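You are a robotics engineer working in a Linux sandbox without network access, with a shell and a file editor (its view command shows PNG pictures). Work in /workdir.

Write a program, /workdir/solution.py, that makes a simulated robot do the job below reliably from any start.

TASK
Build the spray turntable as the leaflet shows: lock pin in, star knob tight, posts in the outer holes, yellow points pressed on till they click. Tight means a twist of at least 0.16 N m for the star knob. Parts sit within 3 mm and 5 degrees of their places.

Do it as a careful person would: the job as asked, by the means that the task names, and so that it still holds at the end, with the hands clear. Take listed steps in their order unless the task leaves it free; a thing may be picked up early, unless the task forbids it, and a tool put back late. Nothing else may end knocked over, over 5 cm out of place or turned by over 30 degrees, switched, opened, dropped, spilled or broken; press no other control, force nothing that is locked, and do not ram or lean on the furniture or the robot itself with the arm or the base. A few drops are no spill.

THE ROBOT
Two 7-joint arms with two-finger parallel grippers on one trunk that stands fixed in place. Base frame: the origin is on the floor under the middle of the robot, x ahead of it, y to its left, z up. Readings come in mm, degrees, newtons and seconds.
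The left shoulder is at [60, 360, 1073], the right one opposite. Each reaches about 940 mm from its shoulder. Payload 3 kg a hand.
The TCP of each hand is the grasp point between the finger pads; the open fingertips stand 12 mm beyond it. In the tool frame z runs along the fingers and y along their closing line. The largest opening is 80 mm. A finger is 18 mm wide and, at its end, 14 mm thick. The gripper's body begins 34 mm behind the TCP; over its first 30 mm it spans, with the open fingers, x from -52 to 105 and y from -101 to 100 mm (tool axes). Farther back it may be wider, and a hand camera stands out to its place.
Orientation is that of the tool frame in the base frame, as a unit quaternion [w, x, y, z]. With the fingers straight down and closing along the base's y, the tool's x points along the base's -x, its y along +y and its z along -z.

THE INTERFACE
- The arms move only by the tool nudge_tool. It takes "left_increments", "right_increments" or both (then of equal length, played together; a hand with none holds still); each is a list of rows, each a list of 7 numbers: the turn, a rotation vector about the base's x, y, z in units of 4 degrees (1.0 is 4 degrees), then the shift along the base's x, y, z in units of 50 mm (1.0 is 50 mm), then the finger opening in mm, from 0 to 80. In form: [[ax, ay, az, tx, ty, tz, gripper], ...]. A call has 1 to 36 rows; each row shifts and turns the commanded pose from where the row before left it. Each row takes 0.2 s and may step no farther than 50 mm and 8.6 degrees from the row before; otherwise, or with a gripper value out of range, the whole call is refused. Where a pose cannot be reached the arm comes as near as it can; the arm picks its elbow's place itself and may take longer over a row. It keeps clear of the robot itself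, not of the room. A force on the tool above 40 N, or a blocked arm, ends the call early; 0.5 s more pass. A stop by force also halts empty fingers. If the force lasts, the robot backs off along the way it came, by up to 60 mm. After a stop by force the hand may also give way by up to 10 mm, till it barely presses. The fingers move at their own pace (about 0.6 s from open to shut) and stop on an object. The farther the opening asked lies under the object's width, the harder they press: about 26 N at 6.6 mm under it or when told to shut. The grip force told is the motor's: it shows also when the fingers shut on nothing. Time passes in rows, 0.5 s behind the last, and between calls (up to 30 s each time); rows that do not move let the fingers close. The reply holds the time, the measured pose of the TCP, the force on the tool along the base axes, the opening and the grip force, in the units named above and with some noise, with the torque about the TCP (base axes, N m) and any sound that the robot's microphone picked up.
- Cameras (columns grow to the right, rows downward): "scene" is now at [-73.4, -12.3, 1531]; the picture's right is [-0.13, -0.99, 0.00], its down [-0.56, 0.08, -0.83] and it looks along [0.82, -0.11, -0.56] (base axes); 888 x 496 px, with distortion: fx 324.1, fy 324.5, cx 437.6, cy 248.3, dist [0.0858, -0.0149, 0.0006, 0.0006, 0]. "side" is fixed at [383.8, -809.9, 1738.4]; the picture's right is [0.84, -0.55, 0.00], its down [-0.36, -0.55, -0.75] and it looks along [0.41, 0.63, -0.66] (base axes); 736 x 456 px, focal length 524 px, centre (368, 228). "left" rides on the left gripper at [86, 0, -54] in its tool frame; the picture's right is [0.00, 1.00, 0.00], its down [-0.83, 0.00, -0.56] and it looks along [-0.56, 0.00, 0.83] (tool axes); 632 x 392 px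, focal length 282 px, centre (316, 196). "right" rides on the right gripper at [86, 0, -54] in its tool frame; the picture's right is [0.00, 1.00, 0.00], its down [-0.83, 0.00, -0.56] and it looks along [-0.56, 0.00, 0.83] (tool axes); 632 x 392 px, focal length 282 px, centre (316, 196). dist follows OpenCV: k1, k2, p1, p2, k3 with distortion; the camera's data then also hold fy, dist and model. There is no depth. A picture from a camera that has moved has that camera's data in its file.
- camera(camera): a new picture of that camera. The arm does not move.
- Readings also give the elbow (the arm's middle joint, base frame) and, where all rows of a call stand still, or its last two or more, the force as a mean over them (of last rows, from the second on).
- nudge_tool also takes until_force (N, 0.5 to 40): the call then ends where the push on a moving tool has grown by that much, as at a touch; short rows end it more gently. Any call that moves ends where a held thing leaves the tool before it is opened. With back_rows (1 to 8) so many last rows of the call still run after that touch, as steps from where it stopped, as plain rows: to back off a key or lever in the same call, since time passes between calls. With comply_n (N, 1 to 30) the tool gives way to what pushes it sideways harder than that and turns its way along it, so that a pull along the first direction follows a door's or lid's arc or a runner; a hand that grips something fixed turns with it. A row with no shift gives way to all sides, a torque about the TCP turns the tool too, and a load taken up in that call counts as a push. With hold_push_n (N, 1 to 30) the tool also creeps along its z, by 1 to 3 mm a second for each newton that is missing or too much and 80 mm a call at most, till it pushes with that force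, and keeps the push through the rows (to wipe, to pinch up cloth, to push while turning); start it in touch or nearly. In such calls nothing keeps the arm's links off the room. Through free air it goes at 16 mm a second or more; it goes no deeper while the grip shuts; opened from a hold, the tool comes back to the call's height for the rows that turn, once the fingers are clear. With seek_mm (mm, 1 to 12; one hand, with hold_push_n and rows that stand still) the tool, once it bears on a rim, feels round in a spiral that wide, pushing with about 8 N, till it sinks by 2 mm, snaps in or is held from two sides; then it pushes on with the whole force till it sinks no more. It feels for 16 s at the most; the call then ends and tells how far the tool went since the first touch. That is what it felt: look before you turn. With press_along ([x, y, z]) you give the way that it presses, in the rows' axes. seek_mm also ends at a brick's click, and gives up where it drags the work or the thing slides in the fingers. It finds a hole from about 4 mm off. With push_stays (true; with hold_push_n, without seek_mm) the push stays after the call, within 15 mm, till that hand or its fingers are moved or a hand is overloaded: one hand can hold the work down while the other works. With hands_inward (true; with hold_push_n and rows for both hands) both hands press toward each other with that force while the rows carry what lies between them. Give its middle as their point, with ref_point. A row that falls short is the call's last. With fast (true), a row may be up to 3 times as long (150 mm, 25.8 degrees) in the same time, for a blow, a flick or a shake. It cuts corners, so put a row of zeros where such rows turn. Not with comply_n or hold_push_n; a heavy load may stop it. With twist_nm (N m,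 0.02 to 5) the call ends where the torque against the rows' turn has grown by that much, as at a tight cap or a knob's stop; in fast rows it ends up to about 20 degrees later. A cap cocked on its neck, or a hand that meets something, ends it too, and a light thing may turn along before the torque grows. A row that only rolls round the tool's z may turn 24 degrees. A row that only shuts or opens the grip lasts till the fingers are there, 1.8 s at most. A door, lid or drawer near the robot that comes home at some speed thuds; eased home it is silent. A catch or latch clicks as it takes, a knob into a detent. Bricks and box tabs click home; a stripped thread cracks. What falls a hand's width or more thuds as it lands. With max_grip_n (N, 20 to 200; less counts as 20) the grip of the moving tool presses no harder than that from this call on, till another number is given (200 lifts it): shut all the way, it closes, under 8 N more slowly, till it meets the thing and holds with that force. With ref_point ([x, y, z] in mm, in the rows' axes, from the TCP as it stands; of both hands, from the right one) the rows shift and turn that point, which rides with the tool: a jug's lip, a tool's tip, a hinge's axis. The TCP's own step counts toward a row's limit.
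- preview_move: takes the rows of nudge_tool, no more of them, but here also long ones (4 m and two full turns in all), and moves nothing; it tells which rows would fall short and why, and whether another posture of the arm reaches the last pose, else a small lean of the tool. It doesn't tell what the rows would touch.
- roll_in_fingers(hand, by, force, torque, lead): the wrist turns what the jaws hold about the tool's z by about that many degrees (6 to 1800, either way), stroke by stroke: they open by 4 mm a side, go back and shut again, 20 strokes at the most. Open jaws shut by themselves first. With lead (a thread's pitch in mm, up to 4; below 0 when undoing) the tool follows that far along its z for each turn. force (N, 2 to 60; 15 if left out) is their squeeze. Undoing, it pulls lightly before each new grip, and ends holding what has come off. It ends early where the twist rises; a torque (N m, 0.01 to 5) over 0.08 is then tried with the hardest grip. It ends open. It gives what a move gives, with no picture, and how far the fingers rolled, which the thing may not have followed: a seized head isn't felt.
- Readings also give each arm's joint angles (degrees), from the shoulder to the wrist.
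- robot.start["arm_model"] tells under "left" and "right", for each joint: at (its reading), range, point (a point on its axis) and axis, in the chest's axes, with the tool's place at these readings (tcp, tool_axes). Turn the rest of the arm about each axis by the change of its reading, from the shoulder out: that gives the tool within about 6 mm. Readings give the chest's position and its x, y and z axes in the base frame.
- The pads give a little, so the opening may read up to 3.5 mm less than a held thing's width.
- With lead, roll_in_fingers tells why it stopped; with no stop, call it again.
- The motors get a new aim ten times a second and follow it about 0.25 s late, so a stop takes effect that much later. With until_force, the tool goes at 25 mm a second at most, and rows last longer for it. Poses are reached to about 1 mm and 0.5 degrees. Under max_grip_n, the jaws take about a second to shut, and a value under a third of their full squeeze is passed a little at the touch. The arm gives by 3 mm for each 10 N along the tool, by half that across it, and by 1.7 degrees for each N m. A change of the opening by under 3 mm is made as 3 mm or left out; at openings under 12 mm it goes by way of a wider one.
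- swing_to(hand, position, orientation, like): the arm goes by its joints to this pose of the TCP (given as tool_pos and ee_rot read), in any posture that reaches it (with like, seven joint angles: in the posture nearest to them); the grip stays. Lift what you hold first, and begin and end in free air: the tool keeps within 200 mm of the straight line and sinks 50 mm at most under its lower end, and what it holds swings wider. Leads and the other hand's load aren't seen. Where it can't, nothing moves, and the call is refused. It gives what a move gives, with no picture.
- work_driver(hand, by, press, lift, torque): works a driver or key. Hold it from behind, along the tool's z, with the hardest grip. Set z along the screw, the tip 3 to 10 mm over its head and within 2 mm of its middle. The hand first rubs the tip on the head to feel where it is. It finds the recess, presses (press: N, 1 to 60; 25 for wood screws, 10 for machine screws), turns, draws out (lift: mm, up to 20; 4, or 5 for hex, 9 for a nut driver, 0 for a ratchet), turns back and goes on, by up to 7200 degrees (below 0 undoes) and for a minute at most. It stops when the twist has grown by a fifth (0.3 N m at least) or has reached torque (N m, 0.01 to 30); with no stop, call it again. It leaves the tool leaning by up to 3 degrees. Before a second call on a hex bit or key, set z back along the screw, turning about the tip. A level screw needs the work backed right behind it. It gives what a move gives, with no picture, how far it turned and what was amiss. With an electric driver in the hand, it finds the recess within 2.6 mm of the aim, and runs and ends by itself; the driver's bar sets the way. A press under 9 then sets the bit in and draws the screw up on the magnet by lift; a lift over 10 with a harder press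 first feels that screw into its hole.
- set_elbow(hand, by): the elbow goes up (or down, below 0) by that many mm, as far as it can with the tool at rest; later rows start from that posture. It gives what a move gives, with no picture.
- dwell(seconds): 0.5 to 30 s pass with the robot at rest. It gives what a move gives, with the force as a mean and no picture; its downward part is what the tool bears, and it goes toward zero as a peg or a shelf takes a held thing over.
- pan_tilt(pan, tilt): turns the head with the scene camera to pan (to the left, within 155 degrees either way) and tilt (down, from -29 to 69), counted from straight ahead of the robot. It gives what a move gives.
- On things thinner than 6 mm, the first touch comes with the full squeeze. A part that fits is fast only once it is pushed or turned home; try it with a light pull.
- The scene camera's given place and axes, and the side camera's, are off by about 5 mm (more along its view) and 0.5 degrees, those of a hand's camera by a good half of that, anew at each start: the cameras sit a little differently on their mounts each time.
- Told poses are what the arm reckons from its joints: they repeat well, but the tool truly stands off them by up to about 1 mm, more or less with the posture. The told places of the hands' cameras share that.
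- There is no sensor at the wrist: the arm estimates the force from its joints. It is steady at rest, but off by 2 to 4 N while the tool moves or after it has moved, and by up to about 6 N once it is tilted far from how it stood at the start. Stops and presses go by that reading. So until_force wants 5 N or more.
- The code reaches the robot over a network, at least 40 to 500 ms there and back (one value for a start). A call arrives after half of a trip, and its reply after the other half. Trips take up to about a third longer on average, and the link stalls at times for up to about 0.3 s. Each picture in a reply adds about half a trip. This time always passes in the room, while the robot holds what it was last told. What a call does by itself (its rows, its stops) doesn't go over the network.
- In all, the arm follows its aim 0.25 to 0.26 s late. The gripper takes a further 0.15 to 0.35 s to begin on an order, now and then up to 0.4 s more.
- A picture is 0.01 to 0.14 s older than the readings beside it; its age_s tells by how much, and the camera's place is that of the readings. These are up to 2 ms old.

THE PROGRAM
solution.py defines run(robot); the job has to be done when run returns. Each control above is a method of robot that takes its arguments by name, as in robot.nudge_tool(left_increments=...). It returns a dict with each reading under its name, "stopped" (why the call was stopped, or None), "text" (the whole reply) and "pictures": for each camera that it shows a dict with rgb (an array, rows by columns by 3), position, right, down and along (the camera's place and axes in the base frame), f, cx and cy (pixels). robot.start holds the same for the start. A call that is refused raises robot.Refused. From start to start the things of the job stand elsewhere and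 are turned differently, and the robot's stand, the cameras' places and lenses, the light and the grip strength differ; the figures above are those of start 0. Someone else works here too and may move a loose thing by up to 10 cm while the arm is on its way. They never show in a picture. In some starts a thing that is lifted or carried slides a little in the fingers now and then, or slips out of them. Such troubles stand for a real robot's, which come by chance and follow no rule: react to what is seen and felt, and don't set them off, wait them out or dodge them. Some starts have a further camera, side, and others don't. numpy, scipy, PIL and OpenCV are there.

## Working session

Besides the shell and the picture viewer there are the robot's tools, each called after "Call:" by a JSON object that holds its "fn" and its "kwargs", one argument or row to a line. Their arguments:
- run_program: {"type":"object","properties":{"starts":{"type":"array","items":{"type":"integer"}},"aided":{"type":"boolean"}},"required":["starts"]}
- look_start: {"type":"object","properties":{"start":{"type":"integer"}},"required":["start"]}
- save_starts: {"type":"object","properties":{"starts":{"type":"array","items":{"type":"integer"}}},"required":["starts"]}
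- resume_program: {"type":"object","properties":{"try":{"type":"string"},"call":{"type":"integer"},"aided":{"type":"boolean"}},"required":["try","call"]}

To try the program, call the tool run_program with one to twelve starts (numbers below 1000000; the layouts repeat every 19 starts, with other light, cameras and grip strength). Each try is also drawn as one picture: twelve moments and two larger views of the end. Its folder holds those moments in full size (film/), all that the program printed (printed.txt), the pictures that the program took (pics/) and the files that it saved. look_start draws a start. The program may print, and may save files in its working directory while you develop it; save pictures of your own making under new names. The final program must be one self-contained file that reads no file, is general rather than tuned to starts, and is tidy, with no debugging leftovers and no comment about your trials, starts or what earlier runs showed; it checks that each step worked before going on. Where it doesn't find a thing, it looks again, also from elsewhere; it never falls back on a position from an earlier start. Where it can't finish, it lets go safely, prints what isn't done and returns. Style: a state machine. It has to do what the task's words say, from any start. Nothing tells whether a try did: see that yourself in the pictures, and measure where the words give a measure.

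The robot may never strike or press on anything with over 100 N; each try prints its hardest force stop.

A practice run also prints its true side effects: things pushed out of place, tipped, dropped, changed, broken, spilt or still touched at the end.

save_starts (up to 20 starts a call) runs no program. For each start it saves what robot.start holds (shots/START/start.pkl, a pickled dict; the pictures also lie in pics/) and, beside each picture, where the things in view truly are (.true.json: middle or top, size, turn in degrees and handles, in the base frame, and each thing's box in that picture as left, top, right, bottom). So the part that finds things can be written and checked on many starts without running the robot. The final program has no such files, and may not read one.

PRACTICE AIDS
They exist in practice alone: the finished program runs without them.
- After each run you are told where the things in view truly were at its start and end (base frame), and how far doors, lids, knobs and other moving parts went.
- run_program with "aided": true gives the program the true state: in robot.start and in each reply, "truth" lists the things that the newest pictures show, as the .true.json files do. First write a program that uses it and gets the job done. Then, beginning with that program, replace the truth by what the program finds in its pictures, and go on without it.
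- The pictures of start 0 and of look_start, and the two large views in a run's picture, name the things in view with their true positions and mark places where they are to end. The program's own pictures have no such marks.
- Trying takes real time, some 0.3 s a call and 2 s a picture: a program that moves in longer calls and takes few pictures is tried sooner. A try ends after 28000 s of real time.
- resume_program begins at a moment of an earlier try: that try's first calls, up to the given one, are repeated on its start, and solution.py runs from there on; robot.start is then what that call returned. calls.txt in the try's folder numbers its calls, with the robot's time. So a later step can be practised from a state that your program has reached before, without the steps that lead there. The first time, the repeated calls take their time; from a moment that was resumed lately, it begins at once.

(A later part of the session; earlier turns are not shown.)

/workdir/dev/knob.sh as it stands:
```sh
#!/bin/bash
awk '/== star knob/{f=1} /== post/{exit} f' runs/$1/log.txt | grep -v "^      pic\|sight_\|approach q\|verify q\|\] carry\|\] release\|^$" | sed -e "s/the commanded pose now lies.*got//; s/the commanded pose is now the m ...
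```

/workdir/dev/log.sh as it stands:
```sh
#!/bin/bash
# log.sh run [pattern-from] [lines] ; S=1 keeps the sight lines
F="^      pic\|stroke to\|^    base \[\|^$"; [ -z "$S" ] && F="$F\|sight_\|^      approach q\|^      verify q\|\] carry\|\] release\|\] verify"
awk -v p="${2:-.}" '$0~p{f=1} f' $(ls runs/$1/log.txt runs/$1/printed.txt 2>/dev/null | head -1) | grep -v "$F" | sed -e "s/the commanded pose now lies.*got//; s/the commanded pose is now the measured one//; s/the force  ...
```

```bash
cd /workdir; cp -r src src_v6; dev/log.sh 024_start71 "== platter" 36; echo ======; dev/knob.sh 024_start67 24 | cut -c1-700; dev/log.sh 024_start67 "follow_base" 40
```

```text
[188 t332 c0.5] choose == platter on the bushing: left cost 2.2 grip [ 0. 0. 25.] yaw -90 lean 10 -> yaw -90 lean 10
[194 t344 c0.5] approach 
[199 t355 c0.0] grasp w 51.9 gf 24 q [ -5. 30. 22. 90. -1. 59. -76.]
 #202 [] ['row 17 (left hand): the held thing left the tool; '] [594.6, -53.7, 1109.0] [1.2, -2.4, 3.3]
carry: the part has left the fingers
[204 t368 c0.0] recover 
 pushed_base q0.45 d [ 0.21 0.24 -0.27] r [ 0. 0. -0.17]
 pushed_base q0.44 d [ 0.59 0.35 -0. ] r [ 0. 0. -0.]
 pushed_base q0.43 d [ 0.76 -0.01 -0. ] r [ 0. 0. -0.32]
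[216 t381 c2.7] survey 
 SEARCH platter 0.02; platter 0.06; platter 0.00; platter 0.08; platter 0.07; platter 0.00 missing ['platter']
 pushed_base q0.46 d [-0.17 -0.2 0.11] r [0. 0. 0.17]
 pushed_base q0.44 d [-0.18 -0.59 0. ] r [0. 0. 0.]
 pushed_base q0.46 d [-0.2 -0.3 0. ] r [0. 0. 0.3]
[258 t442 c8.2] survey 
 SEARCH platter 0.08; platter 0.00; platter 0.00; platter 0.14; platter 0.05; platter 0.06 missing ['platter']
[258 t442 c0.0] choose 
 pushed_base q0.45 d [-0.47 -0.16 0.14] r [-0. -0. 0.06]
 pushed_base q0.45 d [-1.15 -0.66 0. ] r [-0. 0. 0.]
 pushed_base q0.45 d [-1.27 -0.53 0. ] r [-0. 0. 0.14]
[302 t513 c6.5] survey 
 SEARCH platter 0.08; platter 0.10; platter 0.00; platter 0.10; platter 0.07; platter 0.07 missing ['platter']
[302 t513 c0.0] choose 
 pushed_base q0.47 d [-0.18 -0.28 0.3 ] r [0. 0. 0.14]
 pushed_base q0.44 d [-0.33 -0.65 0. ] r [-0. 0. 0.]
 pushed_base q0.46 d [-0.32 -0.41 0. ] r [-0. 0. 0.28]
[346 t582 c7.7] survey 
 SEARCH platter 0.00; platter 0.00; platter 0.12; platter 0.04; platter 0.05; platter 0.07 missing ['platter']
[346 t582 c0.0] choose 
 pushed_base q0.45 d [-0.63 -0.32 -0.02] r [ 0. -0. 0.17]
 pushed_base q0.47 d [-1.32 -1.01 0. ] r [-0. -0. 0.]
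 pushed_base q0.48 d [-1.33 -0.61 0. ] r [-0. 0. 0.24]
[390 t654 c7.0] survey 
 SEARCH platter 0.07; platter 0.00; platter 0.00; platter 0.07; platter 0.00; platter 0.06 missing ['platter']
[390 t654 c0.0] choose 
 pushed_base q0.43 d [-0.48 -0.21 0.04] r [-0. 0. 0.1]
======
[329 t507 c0.7] choose == star knob tight: right cost 0.0 grip [ 0. 0. 23.] yaw 30 lean 0 -> yaw 60 lean 0 mounting True
[334 t523 c0.3] approach 
[339 t531 c0.0] grasp w 33.8 gf 35 q [ 24. 38. 24. 78. -16. 68. 20.]
[345 t539 c0.2] align inhand [ 0.1 -0.02 0.17 0.12 -1.07 -0.01] seat [ 0.17 -0.31 -0.02]
 #346 ["row 8 (right hand): TOUCH; "] [605.0, -135.4, 1093.5] [1.2, 0.3, 0.8]
[347 t541 c0.0] insert inhand [ 0.12 -0.01 0.2 0.16 -2.06 -0.01] seat [ 0.17 -0.31 -0.02] at [-0.35 0.55 0.24] q [ -0. 7. 24. 106. -4. 68. -35.]
93.4/0.4,0.1 93.5/0.4,0.3 94.1/0.6,0.3 92.3/0.6,0.4 91.9/0.2,0.2 92.2/-0.1,0.1 90.1/-0.1,0.2 89.5/0.0,0.3 89.3/-0.3,-0.5 88.2/-0.3,0.3 88.2/-0.3,-0.9 87.5/-0.4,-0.7 87.1/-0.6,-0.7 86.8/-0.5,-0.3 
 #427 ['row 11 (right hand): TWIST; '] [605.3, -135.1, 1085.4] [0.3, 0.3, 0.7]
85.3/-0.4,-0.7 
the knob holds against 1.31 N m
[430 t797 c0.6] tighten 
done: star knob tight
[433 t800 c0.2] verify 
 pushed_base q0.64 d [ 0.16 -0.1 0.24] r [-0. 0. 0.16]
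 pushed_base q0.60 d [ 0.25 -0.43 0. ] r [-0. 0. 0.]
 pushed_base q0.63 d [ 0.47 -0.03 0. ] r [-0. 0. 0.3]
[445 t815 c1.2] follow_base moved [0. 0. 0.] yaw 0.0
[445 t815 c1.2] follow_base moved [0. 0. 0.] yaw 0.0
[445 t815 c0.6] choose == post 1 in its outer hole: right cost 0.0 grip [ 0. 0. 29.] yaw -0 lean 0 -> yaw 15 lean 0
[448 t822 c0.2] approach 
[455 t832 c0.0] grasp w 20.1 gf 35 q [ -3. 18. -2. 105. 1. 57. -5.]
[464 t842 c0.2] align inhand [-0.01 0.01 -0.02 0.04 -0.28 0. ] seat [ 0.41 -0.38 -0.01]
 #465 ["row 9 (right hand): TOUCH; "] [699.6, -136.3, 1086.7] [1.6, -0.2, 3.7]
 #466 SEEK ['the right : [0.4, 3.1, -13.6]', 'row 3 (right hand): SANK; '] [700.2, -133.0, 1072.6] [1.7, -0.5, 4.2]
[467 t849 c0.1] insert inhand [-0.02 0.01 -0.03 0.09 -0.23 0. ] seat [ 0.41 -0.38 -0.01] at [ 0.48 2.91 -0.45] q [13. 24. 8. 86. -3. 71. 6.]
done: post 1 in its outer hole
[471 t854 c0.2] choose == post 2 in its outer hole: right cost 0.0 grip [ 0. 0. 29.] yaw -0 lean 0 -> yaw 30 lean 0
[474 t858 c0.2] approach 
[481 t868 c0.0] grasp w 20.1 gf 35 q [ -3. 9. -2. 118. 0. 54. -5.]
[487 t878 c0.2] align inhand [-0.13 0.01 -0.22 -0.03 -0.34 -0. ] seat [ 0.37 -0.02 -0.03]
[489 t881 c0.1] insert inhand [-0.15 -0.02 -0.25 -0.04 -0.59 -0. ] seat [ 0.37 -0.02 -0.03] at [ 0.57 0.78 -0.81] q [20. 19. 16. 94. -6. 68. 7.]
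done: post 2 in its outer hole
[493 t885 c0.2] choose == post 3 in its outer hole: right cost 0.0 grip [ 0. 0. 29.] yaw -0 lean 0 -> yaw 15 lean 0
[496 t892 c0.2] approach 
[501 t900 c0.0] grasp w 20.1 gf 35 q [ -2. -0. -3. 129. 0. 51. -6.]
[506 t906 c0.2] align inhand [-0.25 0.05 -0.4 -0.05 -0.47 -0. ] seat [ 0.63 -0.18 -0.01]
[508 t909 c0.1] insert inhand [-0.27 0.02 -0.44 -0.05 -0.83 -0. ] seat [ 0.63 -0.18 -0.01] at [ 0.36 0.1 -0.23] q [ 5. 1. 4. 116. -0. 62. -6.]
 #509 [] ['heard: thud, thud'] [606.5, -268.0, 1070.4] [0.0, 0.2, 0.7]
verify: the post is not seen to be home
[513 t916 c0.0] recover 
 pushed_base q0.52 d [0.21 0.12 0.01] r [-0. 0. -0.1]
 pushed_base q0.51 d [ 0.35 0.4 -0. ] r [-0. 0. -0.]
 pushed_base q0.55 d [ 0.65 0.24 -0. ] r [-0. 0. -0.29]
[525 t928 c2.1] survey 
 post [ 102.91 -124.82 10. ] lean 90 
 point [ 82.19 -242.21 17. ] lean 0 
 SEARCH post 0.58; point 0.80 missing []
[525 t928 c0.2] choose == post 3 in its outer hole: right cost 0.5 grip [ 0. 0. 29.] yaw -0 lean 0 -> yaw 15 lean 0
[528 t934 c0.1] approach 
[537 t946 c0.0] grasp w 20.1 gf 35 q [ -2. -9. -4. 140. -1. 50. -6.]
[543 t952 c0.2] align inhand [-0.12 0.09 -0.2 -0.04 -0.22 -0. ] seat [-0.02 0.29 -0.03]
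[545 t956 c0.1] insert inhand [-0.1 0.05 -0.17 -0.04 0. 0. ] seat [-0.02 0.29 -0.03] at [ 0.31 0.3 -0.79] q [ 6. 1. 4. 117. 0. 62. -6.]
done: post 3 in its outer hole
[549 t960 c0.1] choose 
no grasp suits the post as it lies
[549 t960 c0.1] drag 
 pushed_base q0.50 d [-0.08 0.21 0.05] r [-0. -0. -0.19]
```

```bash
cd /workdir; ls; wc -l src/*; cat src/47_search*; cat src/70_job*
```

```text
dev
pics
runs
shots
solution.py
src
src_v1
src_v2
src_v3
src_v4
src_v5
src_v6
start0
   109 src/10_geometry.py
   156 src/20_shape.py
   266 src/30_kit.py
    41 src/35_hand.py
   135 src/40_vision.py
   113 src/45_finding.py
   277 src/47_search.py
   137 src/50_room.py
   175 src/55_plan.py
   125 src/60_arm.py
   644 src/70_job.py
  2178 total
# ----------------------------------------------------------------------------
# Searching the bench for loose parts, however they lie
# ----------------------------------------------------------------------------

@dataclass
class Find:
    score: float
    pose: np.ndarray
    on_stand: bool = False


@functools.lru_cache(maxsize=None)
def probes(kind, on_stand):
    """Points just under a part's skin, counted from its middle, at which its colour should show."""
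    points = kind.shape.skin(-1.0, 2.0 if kind.size < 50 else 5.0)
    points = points[~kind.shape.contains(points, -1.6) & (points[:, 2] > (kind.tail or -np.inf))]
    if on_stand:
        points = points[points[:, 2] + kind.raised > kind.stand.corners()[:, 2].max()]
    return np.float32(np.random.default_rng(0).permutation(points)[:140] - kind.middle)


def on_board(points):
    """1 on the board, and less off it, where other things stand about."""
    x, y = points[..., 0], np.abs(points[..., 1])
    return np.clip(1 - np.max([BOARD_X[0] + 20 - x, x - BOARD_X[1] + 20, y - BOARD_Y[1] + 10], axis=0) / 60, 0.65, 1)


class Sheet:
    """A picture with its colours counted from the board's, and the height of what is known to stand in it."""

    def __init__(self, view, bench):
        self.view, self.bench = view, bench
        self.to_camera = np.float32(inverse(view.pose) @ bench)
        self.tops = np.full(view.size[::-1], -99, np.float32)
        self.taken = np.zeros(view.size[::-1], bool)
        self.blind = cv2.dilate(np.uint8(view.silhouette(view.blind, view.pose)), np.ones((5, 5))) > 0
        self.blind |= view.silhouette(LEAFLET, bench)
        colours = colours_of(view)
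        bare = view.silhouette(Shape().box((BOARD_X[0] + 10, 120), BOARD_Y, (-1, 0)), bench)
        bare &= ~self.blind & ~view.silhouette(Shape().round([(100, 0), (100, 50)]), bench)
        self.colours = colours - np.median(colours[bare if bare.any() else ~self.blind], axis=0)
        self.likeness = None

    def cover(self, shape, pose):
        for solid in shape.solids:
            piece = Shape().solid(*solid)
            inside = self.view.silhouette(piece, pose)
            self.tops[inside] = np.maximum(self.tops[inside], carry(inverse(self.bench) @ pose, solid[2])[:, 2].max())

    def tint(self, colour, known):
        """Marks where the colour shows, apart from known things that show it too."""
        low, high = np.array(COLOURS[colour], np.float32).T
        margins = np.minimum(self.colours - low, high - self.colours) / np.float32([0.15, 0.04, 0.05])
        self.likeness = np.clip(0.5 + margins, 0, 1).prod(2)
        for shape, pose in known:
            inside = self.view.silhouette(shape, pose)
            if inside.any() and self.likeness[inside].mean() > 0.25:
                self.likeness[cv2.dilate(np.uint8(inside), np.ones((3, 3))) > 0] = 0

    def spill(self, shape, pose):
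        """The colour's values just outside a shape's outline."""
        inside = np.uint8(self.view.silhouette(shape, pose))
        border = cv2.dilate(inside, np.ones((13, 13))) > cv2.dilate(inside, np.ones((5, 5)))
        return self.likeness[border & ~self.blind]

    def read(self, points, image):
        """The image's values at points in the base's frame, and whether the points are in sight."""
        pixels = self.view.pixels(points @ self.to_camera[:3, :3].T + self.to_camera[:3, 3])
        column, row = np.moveaxis(np.clip(pixels + 0.5, 0, self.view.size - 1).astype(int), -1, 0)
        values = image[row, column]
        hidden = self.blind[row, column] | (self.tops[row, column] > points[..., 2] + 3) & (values < 0.5)
        return values, self.view.inside(pixels, 0) & ~hidden


class Search:
    """Finds parts by their colour in several pictures, and then by their edges."""
    SURE, LIKELY = 0.45, 0.3
    LEVELS = (8, 20, 34, 48, 64, 82, 100, 120)
    FREE = (3, 3, 3, 5, 5, 5)
    RED_SOCKET = Shape().round([(9, 16), (9, 40.3)], at=SOCKET)
    SWAYS = grid() + [(0, 0, 0, *angle * toward(way)) for angle in range(22, 177, 22)
                      for way in np.arange(0, 360, 24 / math.sin(math.radians(angle)))]

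    def __init__(self, views, bench, known):
        self.bench, self.known = bench, []
        self.sheets = [Sheet(view, bench) for view in views]
        self.random = np.random.default_rng(0)
        x, y = np.arange(BOARD_X[0] - 50, BOARD_X[1] + 80, 4), np.arange(BOARD_Y[0] - 120, BOARD_Y[1] + 120, 4)
        cells = np.float32(np.stack(np.meshgrid(x, y, self.LEVELS), -1).reshape(-1, 3))
        self.cells = cells[Room(bench, known, fenced=False).over(carry(bench, cells)) > -4]
        for thing in known:
            self.know(*thing)

    def know(self, shape, pose):
        self.known.append((shape, pose))
        for sheet in self.sheets if shape is not LEAFLET else ():
            sheet.cover(shape, pose)

    def tint(self, kind):
        alikes = [other.shape for other in KINDS if other.colour in LOOK_ALIKE[kind.colour]]
        alikes += [other.stand for other in KINDS if kind.colour in ("beech", "walnut", "bronze")]
        known = [thing for thing in self.known if thing[0] in alikes] + [(self.RED_SOCKET, self.bench)] * (kind is PIN)
        for sheet in self.sheets:
            sheet.tint(kind.colour, known)

    def spots(self, kind):
        """Points of the base's frame that show the part's colour from all sides, the likeliest first."""
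        total, count = 0, 0.4
        for sheet in self.sheets:
            size = round(kind.width * (2 if kind is PLATTER else 0.7))
            near, far = (cv2.blur(sheet.likeness, (side, side)) for side in (size, 4 * size))
            values, seen = sheet.read(self.cells, np.maximum(near - 0.8 * far, 0))
            total, count = total + np.sqrt(values) * seen, count + seen
        strength = (total / count) ** 2 * (count > 1) * on_board(self.cells) ** 2 * (1 - self.cells[:, 2] / 400)
        while strength.max() > 0.07:
            spot = self.cells[strength.argmax()]
            yield spot
            strength[np.linalg.norm((self.cells - spot) * (1, 1, 0.3), axis=1) < max(kind.width, 0.6 * kind.size)] = 0

    def shows(self, point):
        """Whether two pictures show a point of the robot's frame, and its surroundings, in the open."""
        around = carry(inverse(self.bench), point) + [(0, 0, 5), (20, 0, 5), (-20, 0, 5), (0, 20, 5), (0, -20, 5)]
        return sum(sheet.read(around, sheet.tops * 0)[1].all() for sheet in self.sheets) > 1

    def best_sheets(self, points):
        seeing = [sheet for sheet in self.sheets if sheet.read(points, sheet.likeness)[1].mean() > 0.4]
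        return sorted(seeing, key=lambda sheet: np.linalg.norm(carry(sheet.to_camera, points.mean(0))))[:3]

    @staticmethod
    def fill(sheets, points):
        """How much of each set of points shows the colour."""
        total, count = 0.0, 0.15 * points.shape[-2]
        for sheet in sheets:
            values, seen = sheet.read(points, sheet.likeness)
            total, count = total + (values * seen).sum(-1), count + seen.sum(-1)
        return total / count

    def climb(self, sheets, kind, poses, spread, on_stand):
        """Lets poses in the base's frame wander to where the part's colour is; returns the best few."""
        points = probes(kind, on_stand)
        poses = np.array(poses) @ shift(*kind.middle)
        for scale in np.geomspace(1, 0.1, 14):
            steps = self.random.normal(size=(len(poses), 14, 6)) * spread * scale
            steps[:, 0] = 0
            tried = np.repeat(poses[:, None], 14, 1)
            turns_ = Rotation.from_rotvec(steps[..., 3:].reshape(-1, 3), degrees=True).as_matrix()
            tried[..., :3, :3] = turns_.reshape(-1, 14, 3, 3) @ tried[..., :3, :3]
            tried[..., :3, 3] += steps[..., :3]
            placed = points @ np.float32(tried[..., :3, :3]).swapaxes(-1, -2) + np.float32(tried[..., None, :3, 3])
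            sunk = np.maximum(-placed[..., 2].min(-1), 0)
            fills = self.fill(sheets, placed) * on_board(placed[..., ::10, :]).mean(-1) - sunk / 20
            poses, fills = tried[np.arange(len(poses)), fills.argmax(1)], fills.max(1)
            keep = np.argsort(-fills)[:len(poses) if scale > 0.5 else 10]
            poses, fills = poses[keep], fills[keep]
        best = []
        for pose, fill in zip(poses @ shift(*-kind.middle), fills):
            if all(not alike(kind, pose, other, 6, 25) for _, other in best):
                best.append((fill, pose))
        return best[:2]

    def judge(self, sheets, kind, pose, on_stand=False, free=False, doubts=True):
        """Fits a pose in the robot's frame to the edges, and scores it by edges and colour."""
        views = [sheet.view for sheet in sheets]
        around = self.known + ([(kind.stand, raised(pose, -kind.raised))] if on_stand else [])
        spread = self.FREE if free else LEVEL
        pose, share = refine(views, kind.shape, pose, spread, around, reaches=(8, 5, 3, 2))
        if doubts and kind.tail and not on_stand:
            head = pose @ shift(*kind.middle + probes(kind, False).mean(0))
            frame, sways = (head, self.SWAYS) if free else (shift(*head[:3, 3]), grid(rz=range(-180, 180, 15)))
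            pose, share = refine(views, kind.shape, pose, spread, around, frame, (8, 5, 3, 2), sways)
        if doubts and 0.15 < share < 0.6:
            pose, share = refine(views, kind.shape, pose, spread, around, None, (5, 3, 2), grid((-5, 0, 5), (-5, 0, 5)))
        if doubts and len(kind.doubts) > 1 and share > 0.15:
            pose, _ = refine(views, kind.shape, pose, (3, 0.01, 0.01, 0.01, 0.01, 4), around, pose, (5, 3), kind.doubts)
            pose, share = refine(views, kind.shape, pose, spread, around, reaches=(4, 3, 2))
        middle = pose @ shift(*kind.middle)
        skin, shown = carry(pose, kind.shape.skin(-1, 5)), carry(inverse(self.bench) @ middle, probes(kind, on_stand))
        fill = self.fill(sheets, shown)
        in_sight = np.any([sheet.read(shown, sheet.likeness)[1] for sheet in sheets], axis=0).mean()
        spill = np.concatenate([sheet.spill(kind.shape, pose) for sheet in sheets] + [[0]]).mean()
        others = merged(thing for thing in self.known if thing[0] is not kind.stand)
        borne = not free or skin[:, 2].min() < self.bench[2, 3] + 5 or merged(self.known).contains(skin, 6).any()
        score = share * min(1.0, fill / 0.5) * min(1.0, 1.15 - spill, 0.25 + in_sight) * on_board(shown).mean()
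        score *= (others.contains(skin, -2).mean() < 0.15) * (1 if borne else 0.6)
        return Find(score, pose, on_stand)

    def examine(self, kind, spot, free):
        """The best account of a coloured spot: a part on its stand or lying on the board, or else in any pose."""
        sheets, long = self.best_sheets(spot[None]), kind.size > 100
        swing = 600 / max(kind.size, 25)
        judged, best = [], Find(0.0, SAME)

        def centred(pose, point, slide=0.0):
            return shift(*(point - carry(pose, kind.middle + (slide * kind.size, 0, 0))) * (1, 1, free)) @ pose

        def starts(attitudes):
            for attitude, slide in itertools.product(attitudes, (-0.7, -0.35, 0, 0.35, 0.7) if long else (0,)):
                upright = abs(attitude[2, 2]) > 0.99
                for yaw in range(0, 180, 15) if long else (0,) if upright else range(0, 360, 45):
                    yield centred(turn(z=yaw) @ attitude, spot, slide)

        def better(pose, on_stand, as_handed_out):
            if best.score > 0.62 and not free or any(alike(kind, pose, other, 2, 8) for other in judged):
                return best
            judged.append(pose)
            found = self.judge(sheets, kind, self.bench @ pose, on_stand, free)
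            found.score *= 1 if as_handed_out else 0.85
            return max(best, found, key=lambda find: find.score)

        if free:
            attitudes = kind.rests if kind.size > 50 else [turn(x=lean) for lean in range(0, 181, 45)]
            families = [([attitude], (6, 6, 9, swing, swing, swing), False) for attitude in attitudes]
        else:
            families = [([shift(z=kind.raised)], (8, 8, 0, 0, 0, 0), True)] if kind.stand else []
            families += [([rest], (8, 8, 0, 0, 0, swing), False) for rest in kind.rests]
        guesses = [(*guess, on_stand, i == 0 and not free) for i, (attitudes, spread, on_stand) in enumerate(families)
                   if sheets for guess in self.climb(sheets, kind, list(starts(attitudes)), np.array(spread), on_stand)]
        for fill, *guess in guesses:
            if fill > max(0.2, 0.75 * max(other[0] for other in guesses)):
                best = better(*guess)
        if not free and not best.on_stand and best.score > 0.2:
            lying = inverse(self.bench) @ best.pose
            for rest, yaw in itertools.product(kind.rests, (yaw_of(lying), yaw_of(lying) + 180)):
                pose = centred(turn(z=yaw) @ rest, carry(lying, kind.middle))
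                best = better(pose, False, rest is kind.rests[0] and not kind.stand)
        return best

    def accept(self, kind, find):
        """Counts a find as known; one that is close to resting on the board does rest there."""
        resting = shift(*find.pose[:2, 3], self.bench[2, 3]) @ turn(z=yaw_of(find.pose)) @ kind.rests[0]
        if alike(kind, find.pose, resting, 3.5, 3):
            find.pose = resting
        self.know(kind.shape, find.pose)
        if find.on_stand:
            self.know(kind.stand, raised(find.pose, -kind.raised))

    def near(self, kind, pose, free=False, doubts=False):
        self.tint(kind)
        sheets = self.best_sheets(carry(inverse(self.bench) @ pose, probes(kind, False) + kind.middle))
        return self.judge(sheets, kind, pose, free=free, doubts=doubts) if sheets else Find(0.0, pose)

    def confirm(self, kind, pose):
        """The part near a pose where it was before, or None."""
        found = self.near(kind, pose)
        return found if found.score > self.LIKELY + 0.05 else None

    def at_seat(self, kind, seat):
        """The part in a seat or askew on it, as a list of one find or none; it counts as known from then on."""
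        seated, askew = (self.near(kind, seat, free, kind is KNOB) for free in (False, True))
        found = seated if seated.score > 0.85 * askew.score else askew
        if found.score < self.LIKELY:
            return []
        self.accept(kind, found)
        return [found]

    def find(self, kind, count):
        """Up to count finds; they count as known from then on."""
        finds, unsure = [], []
        for free in (False, True):
            tried, most = [], 3 - len(finds)
< truncated lines 287-652 >
... raise Trouble(f"the {kind.name} is not seen in the fingers")
        for _ in range(4):
            slid = move.grip.pose @ self.held
            far, tilt = np.linalg.norm(slid[:3, 3]), np.linalg.norm(rotation_between(SAME, slid))
            if far > 4 or tilt > 6:
                planner = self.planner_in_hand()
                seat = planner.seat(step, np.inf)
                if np.isfinite(seat.costs[0, 0]):
                    move.grip, move.goal = planner.grips[0], seat.poses[0, 0]
                    return self.carry
                if far > 8 or tilt > 12:
                    raise Trouble(f"the {kind.name} has slid too far in the fingers")
                self.held[:3, :3] = move.grip.pose[:3, :3].T
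            relative, host = inverse(step.place) @ move.goal, None
            if kind is not PLATTER:
                host = self.sight_host([view], step.host.part, [(kind.shape, view.tool @ self.held)])
            if host is None and kind is CONE and self.knocks:
                self.unmount(step.host)
                raise Trouble("the post is not seen in its hole")
            self.seat = self.seat if host is None else host @ step.seat
            self.goal = self.seat @ relative
            over = raised(self.goal, self.seat[2, 3] + kind.lead + 6 - self.goal[2, 3]) @ inverse(self.held)
            if gap(arm.tool, over) < 3 and np.linalg.norm(rotation_between(arm.tool, over)) < 3:
                across = (0, -1.2, 1.2, -2.2, 2.2)[self.knocks] * unit(over[:3, 0] * (1, 1, 0))
                arm.settle(shift(*across) @ over)
                return self.line_up if kind is PIN else self.insert
            arm.settle(raised(over, 4), 0.7)
            view = arm.look()
            self.sight_held(view)
        raise Trouble(f"the {kind.name} does not come to rest over its seat")

    def line_up(self):
        """Dips the pin into the platter's notch and draws that over the socket; the platter turns freely."""
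        arm, platter = self.arm, next(part for part in self.parts if part.kind is PLATTER)
        around = self.things([platter, self.part]) + [(PIN.shape, arm.tool @ self.held)]
        seen, share = refine([arm.look()], PLATTER.shape, platter.pose, (1, 1, 0.1, 0.01, 0.01, 3), around,
                             starts=grid(rz=range(-44, 45, 4)))
        spindle, socket = self.base.pose[:3, 3], self.goal[:3, 3]
        off = wrap(yaw_of(seen) - yaw_of(self.base.pose), 180) * (share > self.SEEN)
        home, dip = self.goal @ inverse(self.held), 19

        def tool(angle, height):
            return shift(*carry(about(spindle, angle), socket) - socket + height * UP) @ home

        arm.settle(tool(off + (0, 1.5, -1.5, 3, -3)[self.knocks], PIN.lead + 6))
        for force in (8, 11):
            if not arm.lower(home[2, 3] + dip, force):
                break
        if arm.tool[2, 3] - home[2, 3] > dip + 3:
            arm.seek(5)
        short = arm.tool[2, 3] - home[2, 3]
        if short > dip + 3:
            return self.miss(short)
        platter.local = turn(z=-wrap(yaw_of(platter.local), 180)) @ platter.local
        if short > dip - 6:
            arm.glide(raised(arm.aim, dip - short), 3.0)
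            arm.play([tool(angle, dip) for angle in np.linspace(off, 0, int(abs(off) / 1.5) + 2)[1:]])
            arm.settle(tool(0, dip), 0.5)
        return self.insert

    def insert(self):
        """Lowers the part until it touches; where that is too early, feels for the way in."""
        arm, kind = self.arm, self.part.kind
        home = self.goal @ inverse(self.held)
        drop = self.goal[2, 3] - self.seat[2, 3]
        for force, beyond in ((8, 3), (13, 5)):
            arm.lower(home[2, 3] - beyond * (drop < 0.5), force)
            short = arm.tool[2, 3] - home[2, 3]
            if short < kind.slack or abs(short + drop - kind.lead) < 2.5:
                break
        if (short > kind.slack or kind.catches) and "snap" not in arm.sounds:
            arm.seek(4 + (self.knocks > 1) if short > kind.slack else 2)
        if kind is CONE and "snap" in arm.sounds:
            return self.click
        self.sight_held(arm.look())
        short = (arm.tool @ self.held)[2, 3] - self.goal[2, 3]
        if short > kind.slack + 1 and short + drop > kind.drop + 1:
            return self.miss(short + drop)
        if kind.catches:
            arm.settle(raised(home, arm.tool[2, 3] - home[2, 3]), 0.6)
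        return {KNOB: self.tighten, CONE: self.click}.get(kind, self.release)

    def miss(self, short):
        """Lifts a part that stopped short of its seat, for another try."""
        arm, kind = self.arm, self.part.kind
        print(f"the {kind.name} stopped {short:.1f} mm short of its seat")
        arm.glide(raised(arm.aim, max(kind.lead + 10 - short, 5)), 5.0)
        self.knocks += 1
        if self.knocks > self.MOST_KNOCKS:
            raise Trouble(f"the {kind.name} does not go home")
        return self.align

    def stroke_range(self, spindle):
        """The angles, counted from where the hand is, between which it can turn about the spindle."""
        arm, room = self.arm, self.room([self.part])
        angles = np.arange(-180, 121, 10)
        tools = np.array([about(spindle, angle) @ arm.tool for angle in angles])
        spare = crowding(room, tools, self.move.grip.width + OPEN_BY - LET_GO_BY, LET_GO_BY)
        hard = angles[arm.reach.strain(tools, room) + spare >= OUT_OF_REACH]
        low, high = hard[hard < 0].max(initial=-190) + 10, hard[hard > 0].min(initial=130) - 10
        high = high // STROKE * STROKE
        return max(-STROKE * max(-low // STROKE, 1), high - 180), high

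    def tighten(self):
        """Screws the knob down until it resists with well over the twist asked for.

        The hand aims too low while it turns: pressed on the board, the light base does not turn along.
        """
        arm, width, start, press = self.arm, self.move.grip.width, self.arm.tool, 6.0
        spindle = (start @ self.held + self.seat)[:3, 3] / 2
        to_go = max(360 * (start @ self.held - self.step.final)[2, 3] / THREAD_PITCH, 0)
        low, high = self.stroke_range(spindle)
        angle = turned = 0.0

        def tool(to, lower=0.0):
            sunk = THREAD_PITCH / 360 * min(turned + max(angle - to, 0), to_go)
            return about(spindle, to) @ raised(start, -sunk - lower)

        def way(to, step, lower=0.0):
            return [tool(a, lower) for a in np.linspace(angle, to, math.ceil(abs(to - angle) / step) + 1)]

        for _ in range(120):
            end, loaded = min(low, angle - 20), -np.inf
            if arm.play([tool(angle, press / 2), *way(end, 6, press), tool(end)], twist_nm=0.45):
                end = angle - 100 + wrap(heading(arm.tool[:3, 1]) - heading(start[:3, 1]) - angle + 100) - 5
                arm.play([tool(end, press)], still=2)
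                loaded = arm.reading("wrist_torque")[2]
                arm.play([tool(end + 1)])
            angle, turned, on_tips = end, turned + angle - end, arm.width > 37.5
            arm.open(width + OPEN_BY)
            resisting = loaded - arm.reading("wrist_torque")[2]
            if resisting > 0.35:
                print(f"the knob holds against {resisting:.2f} N m")
                self.step.secured = self.step.threaded = turned > to_go - 900
                return self.release
            if turned > to_go + 1600:
                break
            lobes = angle + on_tips * STROKE / 2
            back = max(lobes + (high + 10 - lobes) // STROKE * STROKE, angle)
            arm.play(way(back, 7.5)[1:-1])
            arm.settle(tool(back), 0.7)
            angle, self.step.threaded = back, False
            arm.shut(width, leeway=3)
            self.step.threaded, self.part.local = turned > 540 or to_go < 1500, arm.tool @ self.held
        self.step.threaded = False
        raise Trouble("the knob does not get tight")

    def click(self):
        """Presses the point on until it snaps; one that stays silent under two firm presses was home before."""
        arm = self.arm
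        arm.play([], still=2)
        rest = arm.reading("contact_force")[2]
        for _ in range(16):
            if "snap" in arm.sounds:
                break
            arm.glide(raised(arm.aim, -2), still=2)
            if arm.reading("contact_force")[2] - rest > 31:
                self.presses += 1
                break
        arm.glide(arm.tool, 4.0)
        self.step.secured = "snap" in arm.sounds or self.presses > 1
        if "snap" not in arm.sounds:
            print("the point did not click")
        return self.release

    def set_down(self):
        arm = self.arm
        planned = self.held
        self.sight_held(arm.look())
        tool = self.move.goal @ inverse(self.held)
        if self.room([self.part]).lift(tool, hand_points(round(arm.width), 0, 3))[0] > 0:
            tool = self.move.goal @ inverse(planned)
        arm.settle(raised(tool, max(arm.aim[2, 3] - tool[2, 3], 14)), 0.6)
        for force in (7, 11):
            arm.lower(tool[2, 3] - 4, force)
            if arm.tool[2, 3] < tool[2, 3] + 4:
                break
        self.move.goal = arm.tool @ self.held
        return self.release

    def release(self):
        arm, part = self.arm, self.part
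        part.local = self.move.goal
        if arm.load:
            arm.open(self.move.grip.width + LET_GO_BY)
        self.held = None
        arm.glide(raised(arm.aim, 15), 5.0)
        arm.glide(raised(arm.aim, LOOK_FROM - 20), still=2)
        if self.move.step:
            return self.verify
        self.spot = part.middle
        return self.survey

    def verify(self):
        """Checks in a picture that the part sits in its seat."""
        part, step = self.part, self.step
        views = [self.arm.look()]
        host = self.sight_host(views, step.host.part, [(part.kind.shape, step.final)])
        place = step.final if host is None else host @ step.home
        around = [(shape, place @ inverse(step.final) @ pose) for shape, pose in self.things([part])]
        starts = grid(rz=range(-28, 29, 4) if part.kind in (KNOB, PLATTER) else (0,))
        pose, share = refine(views, part.kind.shape, place, (0.3, 0.3, 2, 1, 1, 3), around, place, starts=starts)
        part.local = step.final @ inverse(place) @ pose
        home = share > self.SEEN + 0.07 and step.holds(part.pose, 2.5) or self.is_screwed_on(part)
        if not home or part.kind in (KNOB, CONE) and not step.secured:
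            self.parts.remove(part)
            raise Trouble(f"the {part.kind.name} is not seen to be home")
        self.mount(step, part, step.final)
        return self.follow_base if part.kind is KNOB else self.choose

    # --- states: trouble and the end -------------------------------------------

    def recover(self):
        """Frees the hand after trouble, and has the bench looked at again."""
        arm, part = self.arm, self.part
        on_thread = part is not None and part.kind is KNOB and self.held is not None and self.step.holds(
            arm.tool @ self.held, 9)
        if arm.load and not on_thread:
            return self.put_away
        if part is not None:
            self.spot = part.middle if self.held is None else arm.tool[:3, 3]
            self.spot = np.r_[self.spot[:2], self.bench[2, 3] + 20]
            if part in self.parts and not self.is_screwed_on(part):
                self.parts.remove(part)
        self.part = self.held = None
        if arm.opening == 0:
            arm.open(arm.width + LET_GO_BY)
        arm.glide(raised(arm.aim, 40), 6.0, until_force=15)
        return self.survey if self.workers else self.find_cameras

    def put_away(self):
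        """Plans to lay a held part back or on the board; if the way to such a spot has just failed, right here."""
        arm, kind, move, planner = self.arm, self.part.kind, self.move, self.planner_in_hand()
        now, back = arm.tool @ self.held, self.grasps[-1] @ self.held
        as_it_is = shift(*-now[:3, 3]) @ now
        as_it_is = raised(as_it_is, -carry(as_it_is, kind.shape.corners())[:, 2].min())
        if move.step is None:
            move.goal = shift(*now[:2, 3], self.bench[2, 3]) @ as_it_is
            return self.set_down
        as_it_was = alike(kind, back, self.part.pose, 6, 5) and not self.has_fallen(self.part)
        options = [(0, self.part.pose) if as_it_was else (OUT_OF_REACH + 20, back)]
        for penalty, rests in ((0, kind.rests[:1]), (8, [as_it_is]), (16, [raised(as_it_is, 6)])):
            for place in () if as_it_was else free_places(planner.room, kind, rests):
                station = planner.station(place, np.inf, LET_GO_BY)
                options.append((station.costs[0, 0] + penalty, station.poses[0, 0]))
        move.step, move.goal = None, min(options, key=lambda option: option[0])[1]
        return self.carry

    def drag(self):
        """Draws a part that no grasp suits into the open, under the tips of the shut fingers."""
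        part, room = self.part, self.room()
        arm, start, end = Planner(self.workers, self.room([part]), part.kind).drag(part.pose)
        print(f"no grasp suits the {part.kind.name} as it lies")
        self.spot = part.middle
        self.parts.remove(part)
        if arm:
            self.use(arm)
            arm.travel(room, raised(start, 15), 0)
            arm.settle(raised(start, 8), 0.7)
            arm.glide(raised(start, -4), 1.0, until_force=6)
            arm.glide(raised(end, arm.aim[2, 3] - end[2, 3] - 1.5), 3.0, until_force=15)
            arm.glide(raised(arm.aim, 30), 6.0)
        return self.survey

    def inspect(self):
        """Looks the finished turntable over; a point that is not in its seat is looked for and put on again."""
        self.inspections += 1
        views = self.look_around(carry(self.base.pose, 90 * UP), (-50, 0, 50), 290)

        def in_place(step):
            around, starts = self.things([step.part]), grid((-4, 0, 4), (-4, 0, 4))
            pose, share = refine(views, step.kind.shape, step.final, (2, 2, 1, 1, 1, 1), around, starts=starts)
            return share > self.SEEN and alike(step.kind, pose, step.final, 9, 8)

        for step in self.steps if self.inspections < 3 else ():
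            if step.kind is CONE and not in_place(step):
                print(f"{step.name}: it is not seen there any more")
                self.unmount(step)
                if not in_place(step.host):
                    self.unmount(step.host)
                return self.survey
        return self.finish

    def finish(self):
        """Lets go of anything still held, on whatever lies under it, and draws the hands back."""
        for arm in self.arms:
            if arm.load:
                arm.load = 0.0
                arm.glide(raised(arm.aim, self.bench[2, 3] - arm.aim[2, 3]), 3.0, until_force=8)
            if arm.opening == 0:
                arm.open(arm.width + LET_GO_BY)
            self.park(arm)


def run(robot):
    Job(robot).run()
```

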